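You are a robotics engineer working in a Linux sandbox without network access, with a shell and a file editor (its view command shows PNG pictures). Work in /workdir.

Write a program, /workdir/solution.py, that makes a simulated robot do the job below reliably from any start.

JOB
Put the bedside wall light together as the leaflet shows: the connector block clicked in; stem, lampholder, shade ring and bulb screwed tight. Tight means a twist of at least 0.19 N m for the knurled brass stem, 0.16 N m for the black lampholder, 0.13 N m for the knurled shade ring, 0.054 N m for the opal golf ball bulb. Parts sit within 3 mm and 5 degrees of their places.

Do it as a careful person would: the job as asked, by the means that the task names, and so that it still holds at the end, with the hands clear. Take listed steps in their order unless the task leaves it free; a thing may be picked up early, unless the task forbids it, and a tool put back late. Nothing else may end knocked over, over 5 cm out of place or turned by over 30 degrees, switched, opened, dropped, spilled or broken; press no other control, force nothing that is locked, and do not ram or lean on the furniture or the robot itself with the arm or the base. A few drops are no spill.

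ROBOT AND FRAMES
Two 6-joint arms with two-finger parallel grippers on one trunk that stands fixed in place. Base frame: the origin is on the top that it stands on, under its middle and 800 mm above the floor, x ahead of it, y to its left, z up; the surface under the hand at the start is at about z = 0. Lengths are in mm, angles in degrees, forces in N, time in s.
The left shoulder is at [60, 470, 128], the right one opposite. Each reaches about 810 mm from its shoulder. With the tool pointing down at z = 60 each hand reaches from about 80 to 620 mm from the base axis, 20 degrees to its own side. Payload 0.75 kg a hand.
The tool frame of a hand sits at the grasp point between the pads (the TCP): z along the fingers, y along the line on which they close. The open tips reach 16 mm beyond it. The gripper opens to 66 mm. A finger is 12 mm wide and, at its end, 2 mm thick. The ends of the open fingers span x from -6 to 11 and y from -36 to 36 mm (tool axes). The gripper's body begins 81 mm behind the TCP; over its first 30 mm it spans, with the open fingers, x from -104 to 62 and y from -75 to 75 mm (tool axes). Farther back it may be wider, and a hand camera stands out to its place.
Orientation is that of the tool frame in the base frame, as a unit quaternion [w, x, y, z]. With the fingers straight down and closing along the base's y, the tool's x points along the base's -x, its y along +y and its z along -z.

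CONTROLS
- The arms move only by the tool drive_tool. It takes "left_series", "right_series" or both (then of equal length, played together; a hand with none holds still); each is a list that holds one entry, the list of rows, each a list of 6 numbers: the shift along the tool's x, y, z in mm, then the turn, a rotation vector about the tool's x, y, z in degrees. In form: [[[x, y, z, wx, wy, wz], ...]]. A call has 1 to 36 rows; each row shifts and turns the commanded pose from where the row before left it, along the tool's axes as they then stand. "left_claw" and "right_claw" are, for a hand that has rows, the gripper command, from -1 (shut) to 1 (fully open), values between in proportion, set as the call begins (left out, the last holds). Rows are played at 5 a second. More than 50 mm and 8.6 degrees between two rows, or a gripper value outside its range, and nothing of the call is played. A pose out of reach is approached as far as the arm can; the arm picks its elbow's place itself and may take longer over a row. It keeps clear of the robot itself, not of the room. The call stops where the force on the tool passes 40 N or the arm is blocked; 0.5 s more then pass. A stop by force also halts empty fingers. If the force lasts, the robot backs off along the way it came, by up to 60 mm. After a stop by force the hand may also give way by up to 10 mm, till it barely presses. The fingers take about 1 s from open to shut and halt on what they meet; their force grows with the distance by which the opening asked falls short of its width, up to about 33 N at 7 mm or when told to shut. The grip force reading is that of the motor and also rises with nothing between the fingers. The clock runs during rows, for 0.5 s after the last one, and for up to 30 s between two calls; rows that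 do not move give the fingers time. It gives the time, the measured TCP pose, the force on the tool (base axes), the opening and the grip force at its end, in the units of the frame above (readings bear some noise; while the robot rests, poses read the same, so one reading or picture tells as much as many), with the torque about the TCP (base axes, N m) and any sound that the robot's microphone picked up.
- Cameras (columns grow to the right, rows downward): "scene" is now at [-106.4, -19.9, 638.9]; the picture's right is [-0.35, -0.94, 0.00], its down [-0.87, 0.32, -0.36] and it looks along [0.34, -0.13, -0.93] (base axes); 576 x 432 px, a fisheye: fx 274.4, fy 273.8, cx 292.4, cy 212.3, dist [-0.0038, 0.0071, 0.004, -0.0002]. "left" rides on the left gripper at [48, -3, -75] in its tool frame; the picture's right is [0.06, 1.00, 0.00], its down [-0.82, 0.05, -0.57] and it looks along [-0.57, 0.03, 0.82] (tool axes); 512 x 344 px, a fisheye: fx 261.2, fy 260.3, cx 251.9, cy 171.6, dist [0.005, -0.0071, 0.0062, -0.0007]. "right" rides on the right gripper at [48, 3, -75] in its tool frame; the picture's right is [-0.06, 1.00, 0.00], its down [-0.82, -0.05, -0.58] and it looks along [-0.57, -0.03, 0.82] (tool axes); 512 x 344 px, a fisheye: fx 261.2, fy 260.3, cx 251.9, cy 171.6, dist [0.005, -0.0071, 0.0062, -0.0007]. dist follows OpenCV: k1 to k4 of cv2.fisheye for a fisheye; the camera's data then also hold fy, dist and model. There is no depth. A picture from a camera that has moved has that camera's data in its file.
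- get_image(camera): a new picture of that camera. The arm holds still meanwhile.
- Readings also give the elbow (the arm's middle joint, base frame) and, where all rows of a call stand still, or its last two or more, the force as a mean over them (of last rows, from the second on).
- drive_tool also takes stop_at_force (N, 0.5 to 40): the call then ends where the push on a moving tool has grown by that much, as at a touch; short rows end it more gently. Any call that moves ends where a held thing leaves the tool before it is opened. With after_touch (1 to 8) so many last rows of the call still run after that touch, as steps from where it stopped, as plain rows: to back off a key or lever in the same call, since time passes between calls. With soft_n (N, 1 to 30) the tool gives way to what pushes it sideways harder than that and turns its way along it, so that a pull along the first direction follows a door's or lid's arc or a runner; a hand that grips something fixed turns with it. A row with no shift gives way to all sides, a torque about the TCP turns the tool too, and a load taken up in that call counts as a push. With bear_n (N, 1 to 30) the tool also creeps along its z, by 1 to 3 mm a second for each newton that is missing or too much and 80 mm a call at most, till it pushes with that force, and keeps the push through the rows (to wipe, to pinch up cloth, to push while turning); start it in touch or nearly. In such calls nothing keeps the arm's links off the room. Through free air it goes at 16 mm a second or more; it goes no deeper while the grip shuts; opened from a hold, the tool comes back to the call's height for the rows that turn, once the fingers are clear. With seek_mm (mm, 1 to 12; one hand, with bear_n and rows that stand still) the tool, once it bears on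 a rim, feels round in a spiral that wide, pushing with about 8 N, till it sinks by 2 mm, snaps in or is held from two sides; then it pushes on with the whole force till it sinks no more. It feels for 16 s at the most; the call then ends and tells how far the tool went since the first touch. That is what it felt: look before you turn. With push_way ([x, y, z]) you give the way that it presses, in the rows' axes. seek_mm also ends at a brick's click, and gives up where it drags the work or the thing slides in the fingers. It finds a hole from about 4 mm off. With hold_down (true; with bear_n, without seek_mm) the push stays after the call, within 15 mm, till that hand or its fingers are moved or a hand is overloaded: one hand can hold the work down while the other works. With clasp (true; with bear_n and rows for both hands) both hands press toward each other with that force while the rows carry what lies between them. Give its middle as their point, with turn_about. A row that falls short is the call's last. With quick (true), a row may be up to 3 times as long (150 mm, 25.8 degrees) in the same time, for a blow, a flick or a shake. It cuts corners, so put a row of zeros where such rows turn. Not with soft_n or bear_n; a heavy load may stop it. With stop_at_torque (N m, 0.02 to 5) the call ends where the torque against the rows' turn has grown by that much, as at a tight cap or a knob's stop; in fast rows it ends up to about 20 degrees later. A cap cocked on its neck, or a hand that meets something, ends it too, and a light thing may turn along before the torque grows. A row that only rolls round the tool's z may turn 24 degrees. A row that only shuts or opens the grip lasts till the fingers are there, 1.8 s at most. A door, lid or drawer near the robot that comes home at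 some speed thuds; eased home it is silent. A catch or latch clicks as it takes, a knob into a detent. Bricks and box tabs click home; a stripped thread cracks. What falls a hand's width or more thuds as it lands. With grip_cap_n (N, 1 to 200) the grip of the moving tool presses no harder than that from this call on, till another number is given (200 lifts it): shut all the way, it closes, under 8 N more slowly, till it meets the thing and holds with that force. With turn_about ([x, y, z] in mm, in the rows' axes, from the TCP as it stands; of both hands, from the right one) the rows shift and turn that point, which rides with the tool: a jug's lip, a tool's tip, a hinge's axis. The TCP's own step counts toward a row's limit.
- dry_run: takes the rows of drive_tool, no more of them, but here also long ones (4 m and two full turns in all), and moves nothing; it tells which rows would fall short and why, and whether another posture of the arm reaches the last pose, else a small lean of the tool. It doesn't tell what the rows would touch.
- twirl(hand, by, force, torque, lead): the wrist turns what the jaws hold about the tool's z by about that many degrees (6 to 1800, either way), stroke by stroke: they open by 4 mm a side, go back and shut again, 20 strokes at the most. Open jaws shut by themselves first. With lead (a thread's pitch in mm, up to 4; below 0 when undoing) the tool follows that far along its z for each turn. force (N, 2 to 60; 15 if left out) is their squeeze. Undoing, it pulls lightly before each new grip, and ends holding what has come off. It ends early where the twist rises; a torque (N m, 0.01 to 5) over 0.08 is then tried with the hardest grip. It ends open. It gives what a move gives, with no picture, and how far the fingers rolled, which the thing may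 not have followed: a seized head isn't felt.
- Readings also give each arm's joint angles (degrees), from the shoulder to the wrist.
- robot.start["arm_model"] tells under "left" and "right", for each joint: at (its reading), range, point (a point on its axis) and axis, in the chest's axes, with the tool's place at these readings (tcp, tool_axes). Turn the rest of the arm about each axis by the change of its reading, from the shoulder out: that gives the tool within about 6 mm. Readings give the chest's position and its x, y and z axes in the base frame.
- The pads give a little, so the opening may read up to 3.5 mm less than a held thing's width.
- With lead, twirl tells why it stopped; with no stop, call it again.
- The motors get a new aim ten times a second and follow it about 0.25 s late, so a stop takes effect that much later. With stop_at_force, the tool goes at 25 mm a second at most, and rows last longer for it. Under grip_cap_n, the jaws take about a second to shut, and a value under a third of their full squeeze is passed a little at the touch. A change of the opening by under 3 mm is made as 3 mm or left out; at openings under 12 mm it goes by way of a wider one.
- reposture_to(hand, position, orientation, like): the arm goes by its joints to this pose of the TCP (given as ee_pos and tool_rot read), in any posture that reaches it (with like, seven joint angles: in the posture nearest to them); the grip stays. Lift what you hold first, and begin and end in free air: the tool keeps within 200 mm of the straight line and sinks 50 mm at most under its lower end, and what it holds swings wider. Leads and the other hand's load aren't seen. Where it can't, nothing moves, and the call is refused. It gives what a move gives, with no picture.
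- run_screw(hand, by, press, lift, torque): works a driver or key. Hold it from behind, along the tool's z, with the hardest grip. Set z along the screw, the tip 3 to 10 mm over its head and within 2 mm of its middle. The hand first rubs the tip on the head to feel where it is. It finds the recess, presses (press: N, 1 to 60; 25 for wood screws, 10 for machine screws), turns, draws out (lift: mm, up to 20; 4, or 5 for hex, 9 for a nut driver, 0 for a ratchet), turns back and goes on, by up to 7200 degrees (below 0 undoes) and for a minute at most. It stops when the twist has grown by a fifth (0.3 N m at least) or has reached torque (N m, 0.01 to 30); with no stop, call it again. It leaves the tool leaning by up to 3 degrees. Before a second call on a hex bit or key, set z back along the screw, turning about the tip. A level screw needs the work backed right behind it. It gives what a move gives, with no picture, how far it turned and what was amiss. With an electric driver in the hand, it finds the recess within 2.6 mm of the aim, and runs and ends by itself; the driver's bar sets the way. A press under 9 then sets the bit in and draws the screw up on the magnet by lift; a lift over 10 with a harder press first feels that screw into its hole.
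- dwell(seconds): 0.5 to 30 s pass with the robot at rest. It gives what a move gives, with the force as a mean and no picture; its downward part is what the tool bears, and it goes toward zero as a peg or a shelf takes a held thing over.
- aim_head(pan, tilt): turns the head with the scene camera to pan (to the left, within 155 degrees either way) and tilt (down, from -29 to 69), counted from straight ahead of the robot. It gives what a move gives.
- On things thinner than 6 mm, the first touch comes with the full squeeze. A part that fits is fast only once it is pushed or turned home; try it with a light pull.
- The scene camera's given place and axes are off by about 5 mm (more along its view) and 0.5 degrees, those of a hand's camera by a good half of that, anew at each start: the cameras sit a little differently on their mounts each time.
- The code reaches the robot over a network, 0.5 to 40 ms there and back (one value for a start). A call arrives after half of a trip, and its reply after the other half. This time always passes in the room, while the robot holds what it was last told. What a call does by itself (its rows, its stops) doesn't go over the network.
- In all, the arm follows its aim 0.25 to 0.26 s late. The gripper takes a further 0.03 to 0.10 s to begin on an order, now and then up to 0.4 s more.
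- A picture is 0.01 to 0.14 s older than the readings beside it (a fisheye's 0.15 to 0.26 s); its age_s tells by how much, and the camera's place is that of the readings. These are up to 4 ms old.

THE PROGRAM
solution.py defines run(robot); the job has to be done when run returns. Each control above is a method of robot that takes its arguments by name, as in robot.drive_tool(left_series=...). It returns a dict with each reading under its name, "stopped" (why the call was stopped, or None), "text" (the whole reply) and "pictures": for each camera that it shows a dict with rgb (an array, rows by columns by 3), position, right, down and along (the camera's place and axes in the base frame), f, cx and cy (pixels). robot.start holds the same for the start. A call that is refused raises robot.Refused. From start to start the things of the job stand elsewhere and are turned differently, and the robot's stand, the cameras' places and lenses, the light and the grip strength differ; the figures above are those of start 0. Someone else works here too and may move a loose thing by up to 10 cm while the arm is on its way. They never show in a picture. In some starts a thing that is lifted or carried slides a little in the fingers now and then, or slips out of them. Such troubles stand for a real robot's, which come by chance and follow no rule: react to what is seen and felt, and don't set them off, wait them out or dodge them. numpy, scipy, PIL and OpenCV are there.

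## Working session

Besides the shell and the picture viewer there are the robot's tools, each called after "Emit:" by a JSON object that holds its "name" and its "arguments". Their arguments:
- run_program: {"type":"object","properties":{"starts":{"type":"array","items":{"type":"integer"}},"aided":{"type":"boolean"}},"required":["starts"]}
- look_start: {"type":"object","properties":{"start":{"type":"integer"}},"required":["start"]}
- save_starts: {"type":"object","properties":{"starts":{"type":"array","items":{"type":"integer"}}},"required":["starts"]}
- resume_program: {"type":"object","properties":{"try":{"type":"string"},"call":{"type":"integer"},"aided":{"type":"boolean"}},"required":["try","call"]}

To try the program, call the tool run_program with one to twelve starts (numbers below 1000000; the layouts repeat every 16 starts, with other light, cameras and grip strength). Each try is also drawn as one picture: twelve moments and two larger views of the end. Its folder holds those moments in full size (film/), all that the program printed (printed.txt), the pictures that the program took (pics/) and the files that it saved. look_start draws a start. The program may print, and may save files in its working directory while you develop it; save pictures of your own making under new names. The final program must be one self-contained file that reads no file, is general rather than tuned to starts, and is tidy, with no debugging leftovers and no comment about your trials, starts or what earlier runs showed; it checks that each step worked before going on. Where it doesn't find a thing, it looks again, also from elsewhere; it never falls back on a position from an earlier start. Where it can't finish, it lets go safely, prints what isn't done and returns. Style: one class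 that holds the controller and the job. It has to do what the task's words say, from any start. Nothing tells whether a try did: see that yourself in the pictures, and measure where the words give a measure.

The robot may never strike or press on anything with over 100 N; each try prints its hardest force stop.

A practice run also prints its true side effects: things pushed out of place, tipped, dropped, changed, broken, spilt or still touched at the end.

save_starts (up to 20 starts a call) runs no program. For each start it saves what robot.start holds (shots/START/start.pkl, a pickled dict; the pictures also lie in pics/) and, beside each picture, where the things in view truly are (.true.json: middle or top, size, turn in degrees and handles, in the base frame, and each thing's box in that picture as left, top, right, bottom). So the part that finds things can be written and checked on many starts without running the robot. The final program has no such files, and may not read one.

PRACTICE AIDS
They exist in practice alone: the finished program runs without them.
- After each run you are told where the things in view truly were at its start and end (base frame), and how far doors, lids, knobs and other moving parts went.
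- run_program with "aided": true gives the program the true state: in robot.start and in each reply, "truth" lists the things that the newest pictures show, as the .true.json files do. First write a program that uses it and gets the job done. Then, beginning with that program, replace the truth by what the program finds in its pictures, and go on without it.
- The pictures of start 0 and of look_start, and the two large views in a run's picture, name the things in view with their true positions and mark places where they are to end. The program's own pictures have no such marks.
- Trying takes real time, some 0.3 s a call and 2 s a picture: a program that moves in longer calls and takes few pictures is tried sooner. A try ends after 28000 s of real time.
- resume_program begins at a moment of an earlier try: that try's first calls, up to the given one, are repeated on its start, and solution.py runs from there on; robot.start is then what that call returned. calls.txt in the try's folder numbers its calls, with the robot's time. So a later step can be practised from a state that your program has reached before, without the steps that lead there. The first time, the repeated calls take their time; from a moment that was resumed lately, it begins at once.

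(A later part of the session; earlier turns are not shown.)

```bash
cd /workdir && cat src/b_vision.py src/c_arm.py
```

```text
# ------------------------------------------------------------------ solids

# How an edge shows: weights of the fall, from inside to outside, of the
# brightness, the redness and the yellowness, and of any step in brightness.
OAK = (0., 1.6, .6, 0.)
STEEL = (0., -1.6, -.6, 0.)
BRASS = (0., 0., 1., .25)
BLACK = (-1., 2., 0., 0.)
METAL = (0., 0., 0., 1.5)
HOLE = (0., 0., -1., .25)
WHITE = (1., 0., 0., 0.)
DARK = (-1., 0., 0., 0.)
OPAL = (.4, 0., 0., 1.6)
ORANGE = (0., 1., .4, 0.)
LEVER = (1., -1., 0., 0.)
MAT = (-.4, -2., -1., 0.)
CREASE = (0., 0., 0., 1.)
NONE = (0., 0., 0., 0.)


def edge_rows(points, tangents, outward, look):
    """A row for each point of an edge: its place, tangent, outward direction and look."""
    rows = np.empty((len(points), 13))
    rows[:, :3], rows[:, 3:6], rows[:, 6:9], rows[:, 9:] = points, tangents, outward, look
    return rows


def move_edges(T, edges):
    R = T[:3, :3].T
    return np.hstack([edges[:, :3] @ R + T[:3, 3], edges[:, 3:6] @ R, edges[:, 6:9] @ R, edges[:, 9:]])


def box(low, high, look=NONE, crease=NONE, step=4., fillet=0.):
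    """A box between two corners, its edges rounded by the fillet."""
    low, high = np.array(low, float), np.array(high, float)
    middle, half = (low + high) / 2, (high - low) / 2

    def distance(p):
        over = np.abs(p - middle) - half + fillet
        return np.linalg.norm(np.maximum(over, 0), axis=-1) + np.minimum(over.max(-1), 0) - fillet

    def contains(p):
        return np.all(np.abs(p - middle) < half - .15 - .35 * fillet, -1)

    def edges(eye):
        rows, axes, ends = [np.zeros((0, 13))], np.eye(3), {-1: low + fillet, 1: high - fillet}
        for (i, j, k), a, b in product(((0, 1, 2), (1, 2, 0), (2, 0, 1)), (-1, 1), (-1, 1)):
            faces = int(a * (eye[j] - ends[a][j]) > 0) + int(b * (eye[k] - ends[b][k]) > 0)
            shows = (NONE, look, crease)[faces]
            if any(shows):
                run = np.linspace(ends[-1][i], ends[1][i], int(2 * (half[i] - fillet) / step + .01) + 2)
                foot, out = ends[a][j] * axes[j] + ends[b][k] * axes[k], a * axes[j] + b * axes[k]
                side = unit((eye - foot)[k] * axes[j] - (eye - foot)[j] * axes[k])
                foot = foot + fillet * (side * np.sign(side @ out) if faces == 1 else unit(out))
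                rows.append(edge_rows(run[1:-1, None] * axes[i] + foot, axes[i], out, shows))
        return np.vstack(rows)

    def skin(spacing):
        grid = np.stack(np.meshgrid(*(np.linspace(a, b, int((b - a) / spacing) + 2) for a, b in zip(low, high))), -1)
        return grid[np.any((grid == low) | (grid == high), -1)]

    return Record(middle=middle, radius=np.linalg.norm(half), distance=distance, contains=contains, edges=edges, skin=skin)


def lathed(outline, look=NONE, crease=NONE, step=3., rims=None):
    """A body turned about z from an outline of (radius, z), anticlockwise.

    rims may give a corner of the outline its own looks, as an outer edge and as a crease;
    a crease's outside is the side that comes first in the outline.
    """
    outline = np.array(outline, float)
    sides = np.roll(outline, -1, 0) - outline
    normals = unit(sides)[:, ::-1] * (1, -1)
    low, (width, top) = outline[:, 1].min(), outline.max(0)
    grid = np.zeros((int(10 * (top - low)) + 11, int(10 * width) + 6), np.uint8)
    cv2.fillPoly(grid, [np.rint(10 * (outline - (0, low - .5))).astype(np.int32)], 1)
    grid = cv2.erode(grid, np.ones((5, 5), np.uint8)) > 0

    def distance(p):
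        flat = np.stack([np.hypot(p[..., 0], p[..., 1]), p[..., 2]], -1)[..., None, :] - outline
        run = np.clip(np.sum(flat * sides, -1) / np.sum(sides ** 2, -1), 0, 1)
        return np.linalg.norm(flat - run[..., None] * sides, axis=-1).min(-1) * np.where(contains(p), -1, 1)

    def contains(p):
        row = np.clip(10 * (p[..., 2] - low + .5), 0, grid.shape[0] - 1).astype(int)
        column = np.minimum(10 * np.hypot(p[..., 0], p[..., 1]), grid.shape[1] - 1).astype(int)
        return grid[row, column]

    def edges(eye):
        rows = []
        away, bearing = np.hypot(eye[0], eye[1]) + 1e-6, np.arctan2(eye[1], eye[0])
        for i, (r, z) in enumerate(outline):
            n0, n1, side = normals[i - 1], normals[i], sides[i]
            if r > 0:
                a = np.linspace(0, 2 * np.pi, max(12, int(2 * np.pi * r / step)), endpoint=False)
                out = np.c_[np.cos(a), np.sin(a), 0 * a]
                faces = sum((n[0] * (out @ eye - r) + n[1] * (eye[2] - z) > 0).astype(int) for n in (n0, n1))
                convex = n0[0] * n1[1] - n0[1] * n1[0] > 0
                n = np.where(faces[:, None] == 2, (n0 + n1)[::-1] * (1, -1), n0 + n1)
                looks = (rims or {}).get(i, (look if convex else NONE, crease if n0 @ n1 < .8 else NONE))
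                rows.append(edge_rows(r * out + z * UP, out[:, [1, 0, 2]] * (-1, 1, 0), n[:, :1] * out + n[:, 1:] * UP,
                                      np.array((NONE,) + looks)[faces]))
            cosine = (r - n1[1] / n1[0] * (eye[2] - z)) / away if n1[0] > .1 else 2
            for way in (-1, 1) if abs(cosine) < 1 else ():
                a = bearing + way * np.arccos(cosine)
                frame = np.array([[np.cos(a), np.sin(a), 0], UP])
                run = np.linspace(0, 1, int(np.linalg.norm(side) / step + .01) + 2)[1:-1, None]
                rows.append(edge_rows((outline[i] + run * side) @ frame, unit(side) @ frame, n1 @ frame, look))
        rows = np.vstack(rows)
        rows = rows[np.any(rows[:, 9:], 1)]
        beside = rows[:, :3] + .8 * unit(rows[:, 6:9])
        behind = beside[:, None] + unit(beside - eye)[:, None] * np.arange(1, 45, 1.5)[:, None]
        return rows[~(np.all(rows[:, 9:] == look, 1) & contains(behind).any(1))]

    def skin(spacing):
        return np.array([(r * np.cos(a), r * np.sin(a), z) for corner, side in zip(outline, sides)
                         for r, z in np.linspace(corner, corner + side, int(np.linalg.norm(side) / spacing) + 1, False)
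                         for a in np.linspace(0, 2 * np.pi, 4 * int(1.6 * r / spacing) + 4, False)])

    return Record(middle=np.array([0, 0, (low + top) / 2]), radius=np.hypot(width, (top - low) / 2),
                  distance=distance, contains=contains, edges=edges, skin=skin)


def in_sight(points, bodies):
    """Which points the camera sees past the bodies, each given as (solids, pose in the camera's frame)."""
    seen = np.ones(len(points), bool)
    rays, far = unit(points), np.linalg.norm(points, axis=1)
    spread = np.linspace(0, 1, 70) ** 1.5
    for solids, T in bodies:
        for solid in solids:
            middle = apply(T, solid.middle)
            closest = rays @ middle
            half = np.sqrt(np.clip(solid.radius ** 2 - middle @ middle + closest ** 2, 0, None))
            near, end = np.maximum(closest - half, 0), np.minimum(closest + half, far - .5)
            test = np.flatnonzero(seen & (end > near))
            if len(test):
                depth = end[test, None] - spread * (end - near)[test, None]
                seen[test] = ~solid.contains(apply(inv(T), rays[test, None] * depth[..., None])).any(1)
    return seen


# ---------------------------------------------------------------- pictures

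def develop(data):
    """A fisheye picture with its lens, split into brightness, redness and yellowness."""
    axes = np.array([data['right'], data['down'], data['along']], float).T
    rgb = cv2.GaussianBlur(data['rgb'].astype(np.float32), (0, 0), .6)
    r, g, b = cv2.split(np.log(cv2.GaussianBlur(rgb, (0, 0), .5) + 10))
    return Record(focal=np.array([data['f'], data['fy']]), centre=np.array([data['cx'], data['cy']]),
                  dist=np.array(data['dist']), given=pose(data['position'], nearest_rotation(axes)),
                  rgb=rgb, tones=np.dstack([(r + g + b) / 3, r - g, g - b]),
                  size=np.array(r.shape[::-1]), hidden=np.zeros(r.shape, np.uint8))


def stretch(picture, angle):
    a, k = angle * angle, picture.dist
    return 1 + a * (k[0] + a * (k[1] + a * (k[2] + a * k[3])))


def project(picture, points):
    """Pixels of points that are given in the camera's frame."""
    radius = np.hypot(points[..., 0], points[..., 1]) + 1e-9
    angle = np.minimum(np.arctan2(radius, points[..., 2]), 1.6)
    scale = angle * stretch(picture, angle) / radius
    return points[..., :2] * scale[..., None] * picture.focal + picture.centre


def rays_of(picture, pixels):
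    m = (np.asarray(pixels, float) - picture.centre) / picture.focal
    angle = radius = np.hypot(m[..., 0], m[..., 1]) + 1e-9
    for _ in range(5):
        angle = radius / stretch(picture, angle)
    return np.concatenate([m * (np.sin(angle) / radius)[..., None], np.cos(angle)[..., None]], -1)


def sample(image, pixels):
    grid = pixels.reshape(len(pixels), -1, 2).astype(np.float32)
    values = cv2.remap(image, grid, None, cv2.INTER_LINEAR, borderMode=cv2.BORDER_REPLICATE)
    return values.reshape(pixels.shape[:-1] + image.shape[2:])


def shown(picture, pixels):
    """Which pixels lie in the picture and are not hidden by the robot."""
    inside = np.all((pixels > 3) & (pixels < picture.size - 4), -1)
    inside &= np.linalg.norm((pixels - picture.centre) / picture.focal, axis=-1) < 1.03
    at = np.clip(np.rint(pixels).astype(int), 0, picture.size - 1)
    return inside & (picture.hidden[at[..., 1], at[..., 0]] == 0)


def marks(picture, edges):
    """Pixels and outward normals of edges that are given in the camera's frame."""
    at = project(picture, edges[:, :3])
    normal = unit(project(picture, edges[:, :3] + .1 * edges[:, 3:6]) - at)[:, ::-1] * (1, -1)
    outward = project(picture, edges[:, :3] + .1 * edges[:, 6:9]) - at
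    return at, normal * np.where(np.sum(normal * outward, 1) < 0, -1, 1)[:, None]


def profiles(image, at, normal, steps):
    along = normal[:, ::-1] * (1, -1)
    line = at[:, None] + steps[None, :, None] * normal[:, None]
    return sum(sample(image, line + side * along[:, None]) for side in (-1.3, 0, 1.3)) / 3


def response(fall, look):
    return np.sum(fall * look[..., :3], -1) + np.abs(fall[..., 0]) * look[..., 3]


def find_edges(picture, at, normal, look, reach):
    """How far along each normal its edge lies, and how clearly it shows."""
    steps = np.arange(-reach - 1.5, reach + 1.75, .5)
    tones = profiles(picture.tones, at, normal, steps)
    strength = response(tones[:, :-4] - tones[:, 4:], look[:, None])
    steps, before, here, after = steps[3:-3], strength[:, :-2], strength[:, 1:-1], strength[:, 2:]
    peaks = np.where((here >= before) & (here > after), here, 0)
    best = np.argmax(np.sqrt(np.clip(peaks, 0, .5)) * np.exp(-.5 * (steps / reach) ** 2), 1)
    pick = np.arange(len(at)), best
    bend = np.minimum(before[pick] - 2 * here[pick] + after[pick], -1e-6)
    offset = steps[best] + np.clip(.25 * (before[pick] - after[pick]) / bend, -.5, .5)
    steps = np.arange(-2.5, 2.75, .5)
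    colours = profiles(picture.rgb, at + offset[:, None] * normal, normal, steps)
    slope = np.sum(np.diff(colours, axis=1) * unit(colours[:, -1] - colours[:, 0])[:, None], -1)
    slope = np.clip(slope, 0, None) ** 2 + 1e-6
    offset += np.clip(slope @ (steps[1:] - .25) / slope.sum(1), -1, 1)
    return offset, np.clip((peaks[pick] - .03) / .12, 0, 1)


def visible_edges(picture, solids, T, others=()):
    """The edges of a body that show in the picture, in the body's frame; T is its pose in the camera's."""
    edges = np.vstack([solid.edges(inv(T)[:3, 3]) for solid in solids])
    edges = edges[shown(picture, project(picture, apply(T, edges[:, :3])))]
    return edges[in_sight(apply(T, edges[:, :3]), [(solids, T)] + list(others))]


def fit_edges(sights, spread, reaches=(8, 5, 3, 2, 2), x=None):
    """Fits bodies to the edges in pictures.

    A sight is (picture, solids, place, others): place(x) is the pose of the solids in the
    camera's frame and others are the bodies that may hide them.  The unknowns x are
    expected near zero, within spread.  Support counts the points that lie on an edge.
    """
    spread = np.asarray(spread, float)
    x = np.zeros(len(spread)) if x is None else np.array(x, float)
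    for reach in reaches:
        slopes, offsets, weights = [np.zeros((0, len(x)))], [np.zeros(0)], [np.zeros(0)]
        for picture, solids, place, others in sights:
            T = place(x)
            edges = visible_edges(picture, solids, T, others)
            if len(edges):
                at, normal = marks(picture, move_edges(T, edges))
                offset, clear = find_edges(picture, at, normal, edges[:, 9:], reach)
                nudged = np.array([apply(place(x + d), edges[:, :3]) for d in .01 * np.eye(len(x))])
                slopes.append(100 * np.sum((project(picture, nudged) - at) * normal, -1).T)
                offsets.append(offset)
                weights.append(clear)
        A, b, clear = np.vstack(slopes), np.concatenate(offsets), np.concatenate(weights)
        step = np.zeros(len(x))
        for width in reach * np.array([1., .7, .5, .4, .4, .4]):
            w = clear / (1 + ((b - A @ step) / width) ** 2) ** 2
            step = np.linalg.solve(A.T @ (A * w[:, None]) + np.diag(spread ** -2.), A.T @ (w * b) - x / spread ** 2)
        x = x + step
    support = np.sum(clear * np.exp(-.5 * ((b - A @ step) / .8) ** 2))
    return Record(x=x, slopes=A * np.sqrt(w)[:, None], support=support, count=len(b), share=support / max(len(b), 1),
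                  merit=support - .3 * len(b))


def firm_evidence(slopes):
    """What the points of a fit tell about its unknowns, without what only a few stray points tell."""
    for _ in range(4):
        sway = np.sum(slopes @ np.linalg.inv(slopes.T @ slopes + np.eye(slopes.shape[1])) * slopes, 1)
        slopes = slopes[sway < .2]
    return slopes.T @ slopes


def edge_scores(picture, edges, poses, blur=1.5):
    """How well a body's edges lie on the picture's at each of several poses close to each other."""
    normal = marks(picture, move_edges(poses[len(poses) // 2], edges))[1]
    at = project(picture, np.einsum('kij,nj->kni', poses[:, :3, :3], edges[:, :3]) + poses[:, None, :3, 3])
    tones = cv2.GaussianBlur(picture.tones, (0, 0), blur)
    fall = sample(tones, at - 1.5 * blur * normal) - sample(tones, at + 1.5 * blur * normal)
    return np.mean(np.tanh(response(fall, edges[:, 9:]) / .3) * shown(picture, at), 1)


# -------------------------------------------------------------------- arms

JOINTS = [0, 1, 3, 4, 5, 6]

# What the readings of an arm leave out: its joints' offsets, its camera's place on the
# hand, its base's place at the bench, and the flex of its shoulder and elbow.
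FAULTS = np.array([.5, .5, .8, 2.5, 2.5, 4., 3., 3., 3., .3, .3, .3, 8., 8., 3., .4, .4, 1., .5, .7])

# The joints' stiffness in N m per degree.
STIFFNESS = np.array([.7, 3.6, 3.6, .18, .55, .2])


def read_pose(reading, hand):
    w, x, y, z = reading[hand + '_tool_rot']
    return pose(reading[hand + '_ee_pos'], Rotation.from_quat([x, y, z, w]).as_matrix())


def make_arm(start, hand):
    """The measures of an arm: a waist, a shoulder, an elbow and a wrist of three joints."""
    model = start['arm_model'][hand]
    at, points = np.array(model['at'])[JOINTS], np.array(model['point'])[JOINTS]
    upper = points[2] - points[1]
    sense = np.sign(model['axis'][0][2])
    outward = rot((0, 0, sense * at[0]))[:, 0]
    tool = read_pose(start, hand)
    arm = Record(hand=hand, side=np.sign(points[1, 1]), sense=sense, limits=np.array(model['range'])[JOINTS],
                 shoulder=points[1] + start['chest position'], upper=np.linalg.norm(upper),
                 crank=np.degrees(np.arctan2(upper @ outward, upper[2])) - at[1],
                 fore=np.linalg.norm(points[4] - points[2]), length=np.linalg.norm(model['tcp'] - points[4]),
                 mount=inv(tool) @ develop(start['pictures'][hand]).given, base=np.eye(4),
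                 faults=0 * FAULTS, doubt=np.diag(FAULTS ** 2), prior=(0 * FAULTS, np.diag(FAULTS ** -2)),
                 command=np.array(start[hand + '_joint angles'])[JOINTS], sightings=[], sighted=False,
                 parked=False, held=None, grip=None, width=0.)
    arm.home = backward(arm, pose((0, 280 * arm.side, 235), rot((0, 0, -107 * arm.side)) @ DOWN))
    return arm


def forward(arm, q):
    """The tool's pose at these joint angles, and the places of the elbow and the wrist."""
    waist = rot((0, 0, arm.sense * q[0]))
    elbow = arm.shoulder + arm.upper * waist @ rot((0, q[1] + arm.crank, 0))[:, 2]
    fore = waist @ rot((0, q[1] + q[2], 0))
    wrist = elbow + arm.fore * fore[:, 2]
    R = fore @ rot((0, 0, arm.sense * q[3])) @ rot((0, q[4], 0)) @ rot((0, 0, arm.sense * q[5]))
    return pose(wrist + arm.length * R[:, 2], R), elbow, wrist


def backward(arm, T):
    """The joint angles for a pose of the tool, elbow up; the arm stretches toward what it can't reach."""
    wrist = T[:3, 3] - arm.length * T[:3, 2] - arm.shoulder
    span = np.linalg.norm(wrist)
    bend = np.arccos(np.clip((span ** 2 - arm.upper ** 2 - arm.fore ** 2) / (2 * arm.upper * arm.fore), -1, 1))
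    lean = np.arctan2(np.hypot(wrist[0], wrist[1]), wrist[2])
    lean -= np.arctan2(arm.fore * np.sin(bend), arm.upper + arm.fore * np.cos(bend))
    R = (rot((0, 0, heading(wrist))) @ rot((0, np.degrees(lean + bend), 0))).T @ T[:3, :3]
    return np.array([arm.sense * heading(wrist), np.degrees(lean) - arm.crank, np.degrees(bend) + arm.crank,
                     arm.sense * heading(R[:, 2]), np.degrees(np.arccos(np.clip(R[2, 2], -1, 1))),
                     arm.sense * heading((-R[2, 0], R[2, 1]))])


def slack(arm, q):
    """By how many degrees a posture keeps off the joints' limits, the arm's own foot and its singular postures."""
    return min(np.min(q - arm.limits[:, 0]), np.min(arm.limits[:, 1] - q), q[1] + 52, q[2] - 24, 150 - q[2], q[4] - 14)


def limited(arm, q):
    return np.clip(q, arm.limits[:, 0] + 1.5, arm.limits[:, 1] - 1.5)


def joint_slopes(arm, q):
    T = inv(forward(arm, q)[0])
    return np.array([untwist(T @ forward(arm, q + d)[0]) for d in .01 * np.eye(6)]).T * 100


def read_joints(arm, reading):
    """The joint angles, from both of the rounded readings that tell them."""
    q = np.array(reading[arm.hand + '_joint angles'])[JOINTS]
    weights = np.array([8, 8, 8, 15, 15, 15])
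    A = np.vstack([joint_slopes(arm, q) * weights[:, None], 20 * np.eye(6)])
    miss = untwist(inv(forward(arm, q)[0]) @ read_pose(reading, arm.hand))
    return q + np.linalg.lstsq(A, np.r_[miss * weights, np.zeros(6)], rcond=None)[0]


def burden(arm, q):
    """The weight's torque on the shoulder and on the elbow, each about 1 with the arm well out."""
    upper, fore = np.sin(np.radians([q[1] + arm.crank, q[1] + q[2]]))
    return .75 * upper + .48 * fore, fore


def joint_faults(arm, q, faults):
    return faults[:6] + np.r_[0, faults[18:] * (np.array(burden(arm, q)) - .9), 0, 0, 0]


def true_base(arm, faults):
    return twist(faults[12:18]) @ arm.base


def true_tool(arm, q, faults=None):
    """Where the tool truly is, in the bench's frame, when the motors read q."""
    faults = arm.faults if faults is None else faults
    return true_base(arm, faults) @ forward(arm, q + joint_faults(arm, q, faults))[0]


def true_mount(arm, faults=None):
    return arm.mount @ twist((arm.faults if faults is None else faults)[6:12])


def motor_angles(arm, T):
    """What the motors read when the tool truly is at T in the bench's frame."""
    q = backward(arm, inv(true_base(arm, arm.faults)) @ T)
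    return q - joint_faults(arm, q, arm.faults)


def camera_slopes(arm, q):
    """The hand camera's pose, and how it changes with each of the arm's faults."""
    poses = [true_tool(arm, q, f) @ true_mount(arm, f)
             for f in arm.faults + np.vstack([0 * FAULTS, .01 * np.eye(len(FAULTS))])]
    change = inv(poses[0]) @ np.array(poses[1:])
    return poses[0], 100 * np.vstack([change[:, :3, 3].T, np.degrees(change[:, [2, 0, 1], [1, 2, 0]]).T])


def calibrate(arm):
    """Fits the arm's faults to what its pictures have shown of the lamp."""
    for _ in range(2):
        normal, pull = arm.prior[1], arm.prior[1] @ arm.prior[0]
        for sighting in arm.sightings:
            camera, slopes = camera_slopes(arm, sighting.q)
            normal = normal + slopes.T @ sighting.weight @ slopes
            pull = pull + slopes.T @ sighting.weight @ (untwist(inv(camera) @ sighting.camera) + slopes @ arm.faults)
        arm.doubt = np.linalg.inv(normal)
        arm.faults = arm.doubt @ pull


def unsureness(arm, q, doubt):
    """By how much the lamp may lie off where the hand's camera expects it."""
    camera, slopes = camera_slopes(arm, q)
    lever = np.hstack([np.eye(3), np.radians(np.cross(np.eye(3), apply(inv(camera), PLATE_TOP * UP))).T]) @ slopes
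    return np.sqrt(np.linalg.eigvalsh(lever @ doubt @ lever.T)[-1])


def shove(by):
    """The doubt about an arm's faults that comes of the lamp being pushed by some millimetres."""
    play = np.zeros(len(FAULTS))
    play[[12, 13, 17]] = by, by, .4 * by
    return np.diag(play ** 2)


def loosen(arm, by):
    """Allows for the lamp having been pushed since the arm last saw it."""
    arm.doubt = arm.doubt + shove(by)
    arm.prior, arm.sightings, arm.sighted = (arm.faults, np.linalg.inv(arm.doubt)), [], False


def blurred(weight, scatter):
    """The weight of a measurement that has this scatter besides."""
    return np.linalg.solve(np.eye(6) + weight * np.square(scatter), weight)


def lag(arm, q, ways):
    """By how much each joint trails its command when it has last turned these ways."""
    shoulder, elbow = burden(arm, q)
    sag = np.array([0, 1.2 * shoulder, .25 * elbow, 0, 0, 0])
    friction = np.array([.18, .45 + .6 * abs(shoulder), .35, .15, .15, .2])
    return sag - friction * ways


def play_of(arm, q, command):
    """How hard each joint is pulled against its friction, from -1 to 1."""
    rest = lag(arm, q, 0)
    return np.clip((q - command - rest) / (lag(arm, q, 1) - rest), -1, 1)


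def paced(arm, path, speed, ease=True):
    """Joint angles for each row along a path; at speed 1 a row is 30 mm or 5.4 degrees long."""
    fine = [path[0]]
    for a, b in zip(path, path[1:]):
        fine += list(np.linspace(a, b, int(np.abs(b - a).max() / 2) + 2)[1:])
    tools = [forward(arm, q)[0] for q in fine]
    steps = np.array([untwist(inv(a) @ b) for a, b in zip(tools, tools[1:])])
    lengths = np.max([np.linalg.norm(steps[:, :3], axis=1) / 30, np.linalg.norm(steps[:, 3:], axis=1) / 5.4,
                      np.abs(np.diff(fine, axis=0)).max(1) / 7], axis=0)
    run = np.r_[0, np.cumsum(lengths / speed + 1e-9)]
    rows = np.ones(int(run[-1]) + 1)
    if ease and run[-1] > .3:
        rows = np.r_[.4, np.ones(int(run[-1])), .5, .2]
    at = np.cumsum(rows) / rows.sum() * run[-1]
    return list(np.array([np.interp(at, run, column) for column in np.transpose(fine)]).T)


def line(arm, a, b):
    """Joint angles along the straight way between two true poses of the tool."""
    change = untwist(inv(a) @ b)
    count = int(max(np.linalg.norm(change[:3]) / 12, np.linalg.norm(change[3:]) / 5)) + 1
    return [motor_angles(arm, a @ twist(change * (i + 1) / count)) for i in range(count)]
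```

```bash
cd /workdir && cat src/d_shapes.py src/e_room.py src/f_sight.py
```

```text
# ------------------------------------------------------------------- bench

# The bench's frame has its origin on the table under the middle of the pattress.
MAT_TOP, PLATE_TOP, NIPPLE_TOP, COVER_TOP = 12., 32.1, 67.5, 56.
BOARD = box((-140, -360, 0), (140, 360, MAT_TOP), MAT, step=10)
PATTRESS = box((-45.3, -80.35, MAT_TOP), (45.3, 80.35, 30.5), OAK, fillet=3.5)
PLATE = box((-23.65, -54.95, 31.6), (23.65, 54.95, PLATE_TOP), STEEL, step=3)
NIPPLE = lathed([(0, 32), (4.3, 32), (4.3, 51), (4.75, 51.5), (4.75, NIPPLE_TOP), (0, NIPPLE_TOP)], BRASS, step=2)
BENCH = [BOARD, PATTRESS, PLATE, NIPPLE]

# The cover in its place, and what stands out of the shade: the lampholder's barrel, later with the ring on it.
HOOD = box((-28, -59.8, COVER_TOP - 26), (28, 59.8, COVER_TOP), BRASS)
CROWN = [(13.6, 148), (12.6, 149), (0, 149)]
BARREL = lathed([(0, 122), (13.6, 122)] + CROWN, DARK, step=1.5, rims={1: (NONE, NONE)})
COLLAR = lathed([(0, 123.3), (21.65, 123.3), (21.65, 135.1), (13.6, 135.1)] + CROWN, DARK, step=1.5)
CLIPS = (20.5, 47.9)
DOWN = np.diag([-1., 1., -1.])

# The corner blocks round the pattress, and the wooden stand for the bulb.
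FIXTURES = [box((x, y, MAT_TOP), (x + 37, y + 37, 23)) for x in (-56, 19) for y in (-91, 54)]
FIXTURES += [box((60 - x, -325 - y, MAT_TOP), (60 + x, -325 + y, 28.5)) for x, y in ((14, 9), (9, 14))]


# ------------------------------------------------------------------- parts

# A colour has the look of its outline, and limits: sums that it keeps positive, with weights
# for the brightness, the redness and the yellowness beyond the mat's, and a constant.
BRASSY = Record(look=BRASS, limits=[(0, -9, 10, -1.2), (0, 15, 0, -.6)])
INKY = Record(look=BLACK, limits=[(-5, 0, 0, -2), (0, 0, -10, 2), (0, 16, 0, .8)])
MILKY = Record(look=WHITE, limits=[(8, -22, 0, -.7), (6, 0, 0, -.6), (0, 40, 0, -1)])
RUDDY = Record(look=ORANGE, limits=[(4, 16, -4.8, -4.1)])


def pinches(width, heights, tilts, spin=0., point=(2, 0, 10), cost=0.):
    """Holds across a part's middle: from above at tilt 0, else tilted about the line of the jaws.

    The point of the tool's frame comes to lie on the part's axis at each of the heights.
    """
    return [Record(tool=shift(z=height) @ turn(z=spin) @ turn(y=tilt) @ pose(R=DOWN) @ inv(pose(point)),
                   width=width, tilt=abs(tilt), slant=0, cost=cost + abs(tilt) / 15 + rank + (tilt < 0))
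            for rank, height in enumerate(heights) for tilt in sorted({t * way for t in tilts for way in (-1, 1)})]


def endwise(length):
    """Holds on the two ends of a round part."""
    return [Record(tool=shift(z=length / 2) @ turn(x=side) @ shift(-2, 0, -10), width=length, tilt=90, slant=0, cost=10)
            for side in (-90, 90)]


def make_part(name, colour, solids, seat, entry, holds, rests, odd=(), thread=None, spare=(), spins=24, squeeze=200,
              bite=3, above=None, watched=0, ball=0, landmarks=(HOOD,)):
    """A part's own frame has its origin in the middle of its foot, and z upward when it is fitted.

    From above, it comes straight down to its seat. It first meets the lamp at entry, and has
    gone in once it sinks by its bite. Its holds serve to fit it, and the spare ones only to move it about. It mostly lies in
    its rests, seldom in the odd ones. Where it shows badly to the hand that holds it, it is
    watched at this angle from the vertical. Where most of it is a ball, ball is the height of
    that ball's middle. Its landmarks show where the lamp is once it has been fitted.
    """
    skin = np.vstack([solid.skin(max(1.1, solids[0].radius / 32)) for solid in solids])
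    coarse = np.vstack([solid.skin(11) for solid in solids])
    middle = UP * skin[:, 2].max() / 2
    return Record(name=name, colour=colour, solids=solids, seat=seat, entry=entry, holds=holds, rests=rests,
                  odd=list(odd), thread=thread, spare=list(spare), squeeze=squeeze, bite=bite, watched=watched, ball=ball,
                  above=above or entry + 14, landmarks=[PATTRESS, *landmarks], round=spins > 2,
                  spins=[turn(z=360 * i / spins) for i in range(spins)], skin=skin, middle=middle,
                  radius=np.linalg.norm(skin - middle, axis=1).max(), balls=np.c_[coarse, np.zeros(len(coarse))],
                  pose=None, leads=[], failures=[], taker=None, secured=False, fitted=False)


def make_thread(pitch, tight, width, height, squeeze, depth=10):
    """A thread, the twists at which it is snug and tight, and the light hold along its axis that turns it."""
    return Record(pitch=pitch, snug=min(.05, .55 * tight), tight=tight, squeeze=squeeze,
                  hold=pinches(width, [height], [0], point=(0, 0, depth))[0])


def make_parts():
    """The parts in the leaflet's order."""
    level, steep, over = (0, 15, 30, 45, 60), (15, 30, 40, 50, 60, 70), (90, 105, 120, 135, 150, 165, 180)
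    any_tilt, arc = (15, 30, 45, 55, 65, 75, 85), np.radians(np.arange(-15, 90, 15))
    globe = [(0, 19), (7.2, 19), (11, 24), (13.6, 30), (15.9, 36), (19.2, 42),
             *zip(22.6 * np.cos(arc), 54 + 22.6 * np.sin(arc)), (0, 76.6)]
    rim = [Record(tool=shift(61, 0, 20.5) @ turn(y=tilt) @ turn(z=side) @ pose(R=DOWN) @ shift(-3, 0, -14),
                  width=3, tilt=tilt, slant=.83, cost=(60 - tilt) / 2) for tilt in (58, 55, 52) for side in (-90, 90)]
    stem, holder = make_thread(1.5, .19, 24.5, 24, 14), make_thread(1.5, .16, 27, 36, 10)
    ring, bulb = make_thread(2.2, .13, 43, 14, 7), make_thread(2.6, .054, 45, 54, 5, depth=4)
    levers = [box((x - 2.2, -7.1, 13.4), (x + 2.2, 7.1, 14.1), LEVER, step=2.5) for x in (-7, 0, 7)]
    return [
        make_part('connector block', RUDDY, [box((-12, -9, 0), (12, 9, 13.7), ORANGE, step=2)] + levers,
                  shift(0, np.mean(CLIPS), PLATE_TOP) @ turn(z=90), 5, pinches(18, (10.5, 12), level[:3]),
                  [(0, 0)], [(90, 0), (0, 90), (180, 0)], spins=2, bite=1.5, landmarks=BENCH[2:],
                  spare=pinches(18, (10,), (45, 60)) + pinches(24, (11,), level, 90)
                  + pinches(18, (7,), (45, 60) + over, point=(2, 0, 15.5), cost=2)
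                  + pinches(24, (7,), (45, 60) + over, 90, point=(2, 0, 15.5), cost=2)),
        make_part('brass cover', BRASSY,
                  [box((-59.8, -28, 0), (59.8, 28, 26), BRASS),
                   lathed([(0, 25), (5.2, 25), (5.2, 26), (0, 26)], step=2, rims={2: (HOLE, HOLE)})],
                  shift(z=COVER_TOP - 26) @ turn(z=90), 12.5, pinches(56, (16,), level), [(0, 0)], spins=2,
                  above=51, spare=pinches(56, (20, 25), level[:3], cost=2)),
        make_part('stem', BRASSY,
                  [lathed([(0, 0), (12.1, 0), (12.1, 39.5), (4.15, 39.5), (4.15, 55), (0, 55)], BRASS, step=2,
                          rims={2: (BRASS, CREASE), 4: (BRASS, CREASE)})],
                  shift(z=COVER_TOP), 11.5, [stem.hold], [(0, 0), (0, 90)], [], stem,
                  pinches(24.5, (24,), steep) + pinches(24.5, (20, 30, 10), over[:2], cost=2) + endwise(55), bite=2),
        make_part('cup', BRASSY,
                  [lathed([(5.8, .5), (21.7, .5), (21.7, 16), (18.9, 16), (18.9, 3), (5.8, 3)], BRASS, step=2,
                          rims={3: (CREASE, CREASE)})],
                  shift(z=96), 15, pinches(44, (10.5, 12.5), level), [(0, 0)], [(0, 90), (0, 180)],
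                  spare=pinches(44, (6,), over) + endwise(16)),
        make_part('lampholder', INKY,
                  [lathed([(0, 0), (14.7, 0), (14.7, 17.9), (19.9, 17.9), (19.9, 21.2), (14, 21.2), (14, 49.4),
                           (13.2, 50.2), (0, 50.2)], BLACK, step=2)],
                  shift(z=99), 12, [holder.hold], [(0, 0), (0, 102)], [(0, 75), (0, 180)], holder,
                  pinches(27, (34, 38), steep) + pinches(39, (19.5,), (50, 60, 70) + over, cost=4) + endwise(50),
                  bite=2),
        make_part('shade', MILKY,
                  [lathed([(15.4, 0), (24, 0), (70, 21.8), (68.2, 22.1), (68.2, 24.2), (24, 1.7), (15.4, 1.7)],
                          rims={3: (NONE, WHITE), 4: (WHITE, NONE), 6: (WHITE, DARK)})],
                  shift(z=120), 29, rim, [(0, 0)], bite=6, watched=35, landmarks=[HOOD, BARREL]),
        make_part('shade ring', INKY,
                  [lathed([(14.4, 1), (21.6, 1), (21.6, 12.9), (14.4, 12.9)], BLACK, step=2, rims={3: (BLACK, CREASE)})],
                  shift(z=122.2), 27, [ring.hold], [(0, 0), (0, 30)], [(0, 90)], ring,
                  pinches(43, (10, 12), level) + endwise(13), landmarks=[HOOD, COLLAR]),
        make_part('bulb', MILKY,
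                  [lathed(globe, OPAL, step=2), lathed([(0, 0), (3.3, 0), (6.3, 3), (6.3, 19), (0, 19)], METAL, step=2)],
                  shift(z=132), 17, [bulb.hold] + pinches(45, (54,), any_tilt, point=(2, 0, 5))
                  + pinches(45, (54,), any_tilt, point=(3, 0, 10), cost=4), [(0, 73), (0, 60), (0, 92)], [(0, 0)], bulb,
                  pinches(45, (54,), over[:2], point=(3, 0, 10)), squeeze=15, bite=6, watched=65, ball=54)]


def underside(part, T):
    """The height of the part's lowest point."""
    return np.min(part.skin @ T[2, :3]) + T[2, 3]


def resting(part, rest, yaw, x, y, ground):
    """The part's pose when it lies in one of its rests with its middle over x, y."""
    T = shift(x, y) @ turn(z=yaw) @ turn(*rest) @ shift(*-part.middle)
    return shift(z=ground - underside(part, T)) @ T


def nudged(T, pivot, x):
    """The pose T, shifted and turned about a pivot along the outer frame's axes."""
    return pose(pivot + x[:3], rot(x[3:6])) @ shift(*-pivot) @ T


def squared(part, T):
    """The same pose of a round part, spun so that its y lies level."""
    return T @ turn(z=heading(-T[2, :2])) if part.round and abs(T[2, 2]) < .995 else T


def tilt_of(T):
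    return angle_between(T[:3, 2], UP)


# -------------------------------------------------------------------- room

# Sections of a finger: z, its span in x, and its span in y beyond half the opening.
FINGER = np.array([[17, -1.5, 9, 0, 2], [-20, -16, 17, 3, 16], [-50, -27, 27, 5, 26], [-62, -29, 29, 6, 26],
                   [-72, -25, 25, 6, 26], [-80, -17, 17, 6, 26], [-95, -17, 17, 6, 26]])


def finger_points(opening, levels, across=3, through=2):
    """Points of both fingers in the tool's frame, by side and level."""
    sections = np.array([np.interp(-np.array(levels), -FINGER[:, 0], column) for column in FINGER.T]).T
    return np.array([[[(x, side * (opening / 2 + y), z) for x in np.linspace(x0, x1, across)
                       for y in np.linspace(y0, y1, through)] for z, x0, x1, y0, y1 in sections] for side in (-1, 1)])


# Balls (x, y, z, radius) round the gripper's rail, its cameras and the wrist.
HAND = np.array([(x, y, z, 5) for x in (-24, 0, 24) for y in np.linspace(-70, 70, 9) for z in (-86, -106)]
                + [(48, 0, -84, 14), (-50, 0, -132, 15), (-92, 0, -120, 26), (-82, 0, -138, 26),
                   (0, 0, -125, 32), (0, 0, -165, 34), (0, 0, -200, 38)])


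def hand_balls(opening):
    fingers = finger_points(opening, (16.5, 10, 3, -5, -14, -24, -36, -50, -62, -74)).reshape(-1, 3)
    return np.vstack([np.c_[fingers, np.zeros(len(fingers))], HAND])


def move_balls(T, balls):
    return np.c_[apply(T, balls[:, :3]), balls[:, 3]]


def arm_balls(arm, q, hand):
    """Balls round the whole arm, in the bench's frame; hand holds those that ride with the tool."""
    tool, elbow, wrist = forward(arm, q + joint_faults(arm, q, arm.faults))
    links = np.vstack([np.linspace(wrist, elbow, 7)[1:], np.linspace(elbow, arm.shoulder, 5)[1:]])
    return move_balls(true_base(arm, arm.faults), np.vstack([move_balls(tool, hand), np.c_[links, [38] * 10]]))


def gaps(balls, bodies, enough):
    """Each ball's distance from the nearest of the bodies, or enough where it is more."""
    least = np.full(len(balls), float(enough))
    for solids, T in bodies:
        local = apply(inv(T), balls[:, :3])
        for solid in solids:
            near = np.linalg.norm(local - solid.middle, axis=1) - balls[:, 3] < solid.radius + least
            if near.any():
                least[near] = np.minimum(least[near], solid.distance(local[near]) - balls[near, 3])
    return least


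def gap(balls, bodies, enough=40.):
    return gaps(balls, bodies, enough).min()


def cluster(balls):
    """A solid that is made of balls."""
    middle = balls[:, :3].mean(0)
    return Record(middle=middle, radius=np.max(np.linalg.norm(balls[:, :3] - middle, axis=1) + balls[:, 3]),
                  distance=lambda p: np.min(cdist(p, balls[:, :3]) - balls[:, 3], 1))


def bulk(arm, q, sinks=(0,)):
    """The space that an arm claims in a posture, at each of these depths under it."""
    balls = arm_balls(arm, q, hand_balls(arm.opening)) * (1, 1, 1, 1.3)
    return [cluster(np.vstack([balls - (0, 0, sink, 0) for sink in sinks]))], np.eye(4)


# The space round the kit's board that the arms keep out of: the tools beyond the board's
# far side and ends, the leaflet that leans there, and the table.
TOOLS = [([box((148, -385, 0), (400, -255, 32)), box((180, -365, 0), (400, -275, 420)),
           box((150, 240, 0), (400, 700, 260)), box((20, 385, 170), (160, 455, 245)),
           box((-20, 480, 0), (160, 700, 110)), box((-120, -760, 0), (400, -570, 190))], np.eye(4)),
         ([box((-38, -90, 0), (38, 90, 165))], shift(-24, -586) @ turn(z=30)),
         ([box((0, -250, 0), (200, 250, 340))], shift(140) @ turn(y=36))]
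KEEP_OUT = TOOLS + [([box((-900, -900, -60), (900, 900, 0))], np.eye(4))]
MAST = [lathed([(0, 0), (50, 0), (50, 58), (42, 62), (42, 700), (0, 700)])]

# How far a hand stays back before a grasp, how much wider than a part it opens, and how high it lifts one.
BACK, GAPE, LIFT = 45., 16., 30.

# The offsets at which a part is tried in turn till it goes in.
PECKS = [(0, 0), (0, 0)] + [(r * np.cos(a), r * np.sin(a)) for r, count in ((1.2, 5), (2.4, 7))
                            for a in np.arange(count) * 4 * np.pi / count]

# A stroke of the wrist, in degrees.
STROKE = 330.

# The point of the tool about which a held part swings, and ways in which it may have slid.
PINCH = np.array([2., 0., 10.])
SLIDES = np.array([(x, 0, z, 0, turned, 0) for x, z, turned in ((0, 0, 0), (0, 5, 0), (0, 10, 0), (4, 0, 0), (-4, 0, 0),
                                                                (8, 2, 0), (-8, 2, 0), (0, 0, 10), (0, 0, -10))], float)

# How far a loose part may be from a first guess of its pose, in mm and degrees.
LOOSELY = (5, 5, 5, 7, 7, 10)


# ------------------------------------------------------------ hand cameras

SCATTER = np.array([.25, .25, .25, .07, .07, .07])


def hide_fingers(picture, mount, opening, border=7):
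    points = finger_points(opening, np.arange(16, -90, -6.), 2, 4)
    hidden = np.zeros_like(picture.hidden)
    for finger in np.rint(project(picture, apply(inv(mount), points))).astype(np.int32):
        for a, b in zip(finger, finger[1:]):
            cv2.fillConvexPoly(hidden, cv2.convexHull(np.vstack([a, b])), 1)
    picture.hidden |= cv2.dilate(hidden, cv2.getStructuringElement(cv2.MORPH_ELLIPSE, (2 * border + 1,) * 2))


def hide_balls(picture, balls):
    centres = apply(inv(picture.pose), balls[:, :3])
    radii = picture.focal[0] * (1.3 * balls[:, 3] + 12) / np.linalg.norm(centres, axis=1)
    for (u, v), radius in zip(project(picture, centres), radii):
        cv2.circle(picture.hidden, (int(u), int(v)), int(radius), 1, -1)


def spot_camera(arm, picture, solids, others, doubt):
    """Fits the place of a hand's camera to the lamp in its picture, as far as the doubt allows; or gives None."""
    camera, slopes = camera_slopes(arm, picture.q)
    root = np.linalg.cholesky(4 * slopes @ doubt @ slopes.T + np.diag(5.4 * SCATTER) ** 2)

    def sight(x):
        view = inv(camera @ twist(root @ x))
        return picture, solids, lambda x: inv(camera @ twist(root @ x)), [(body, view @ T) for body, T in others]

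    starts, reaches, distance = [np.zeros(6)], (3, 2, 2), np.linalg.norm(camera[:3, 3] - PLATE_TOP * UP)
    edges = visible_edges(picture, solids, inv(camera), sight(starts[0])[3])
    if len(edges) < 35 or distance > 330:
        return None
    if unsureness(arm, picture.q, doubt) * picture.focal[0] / distance > 1.8:
        trials, reaches = np.random.default_rng(0).normal(size=(2500, 6)) * .6, (6, 4, 3, 2, 2)
        trials[len(trials) // 2] = 0
        scores = edge_scores(picture, edges, np.array([inv(camera @ twist(root @ x)) for x in trials]), 2.5)
        starts = trials[np.argsort(-scores)[:3]]
    fit = max((fit_edges([sight(x)], np.ones(6), reaches, x) for x in starts), key=lambda f: f.merit)
    fit.camera = camera @ twist(root @ fit.x)
    fit.weight = np.linalg.inv(root).T @ firm_evidence(fit.slopes) @ np.linalg.inv(root)
    fit.good = fit.share > .5 and fit.support > 25 and fit.x @ fit.x < 9
    return fit


def sight_lamp(arm, picture, solids, others):
    """Tells where a hand's picture was taken from, and learns the arm's faults from it."""
    fit = spot_camera(arm, picture, solids, others, arm.doubt)
    if fit and not arm.sighted:
        far = spot_camera(arm, picture, solids, others, arm.doubt + shove(6))
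        apart = np.linalg.norm(apply(far.camera @ inv(fit.camera), PLATE_TOP * UP)[:2])
        if far.good and apart > 5 and far.merit > 1.1 * fit.merit + 6:
            loosen(arm, 6)
            fit = far
    miss = np.zeros(6)
    if fit and fit.good:
        arm.sightings.append(Record(q=picture.q, camera=fit.camera, weight=blurred(fit.weight, SCATTER)))
        calibrate(arm)
        arm.sighted = arm.sighted or unsureness(arm, picture.q, arm.doubt) < .55
        miss = untwist(inv(camera_slopes(arm, picture.q)[0]) @ fit.camera)
        miss = np.linalg.solve(np.diag(SCATTER ** -2) + fit.weight, fit.weight @ miss)
    picture.pose = true_tool(arm, picture.q) @ true_mount(arm) @ twist(miss)
```

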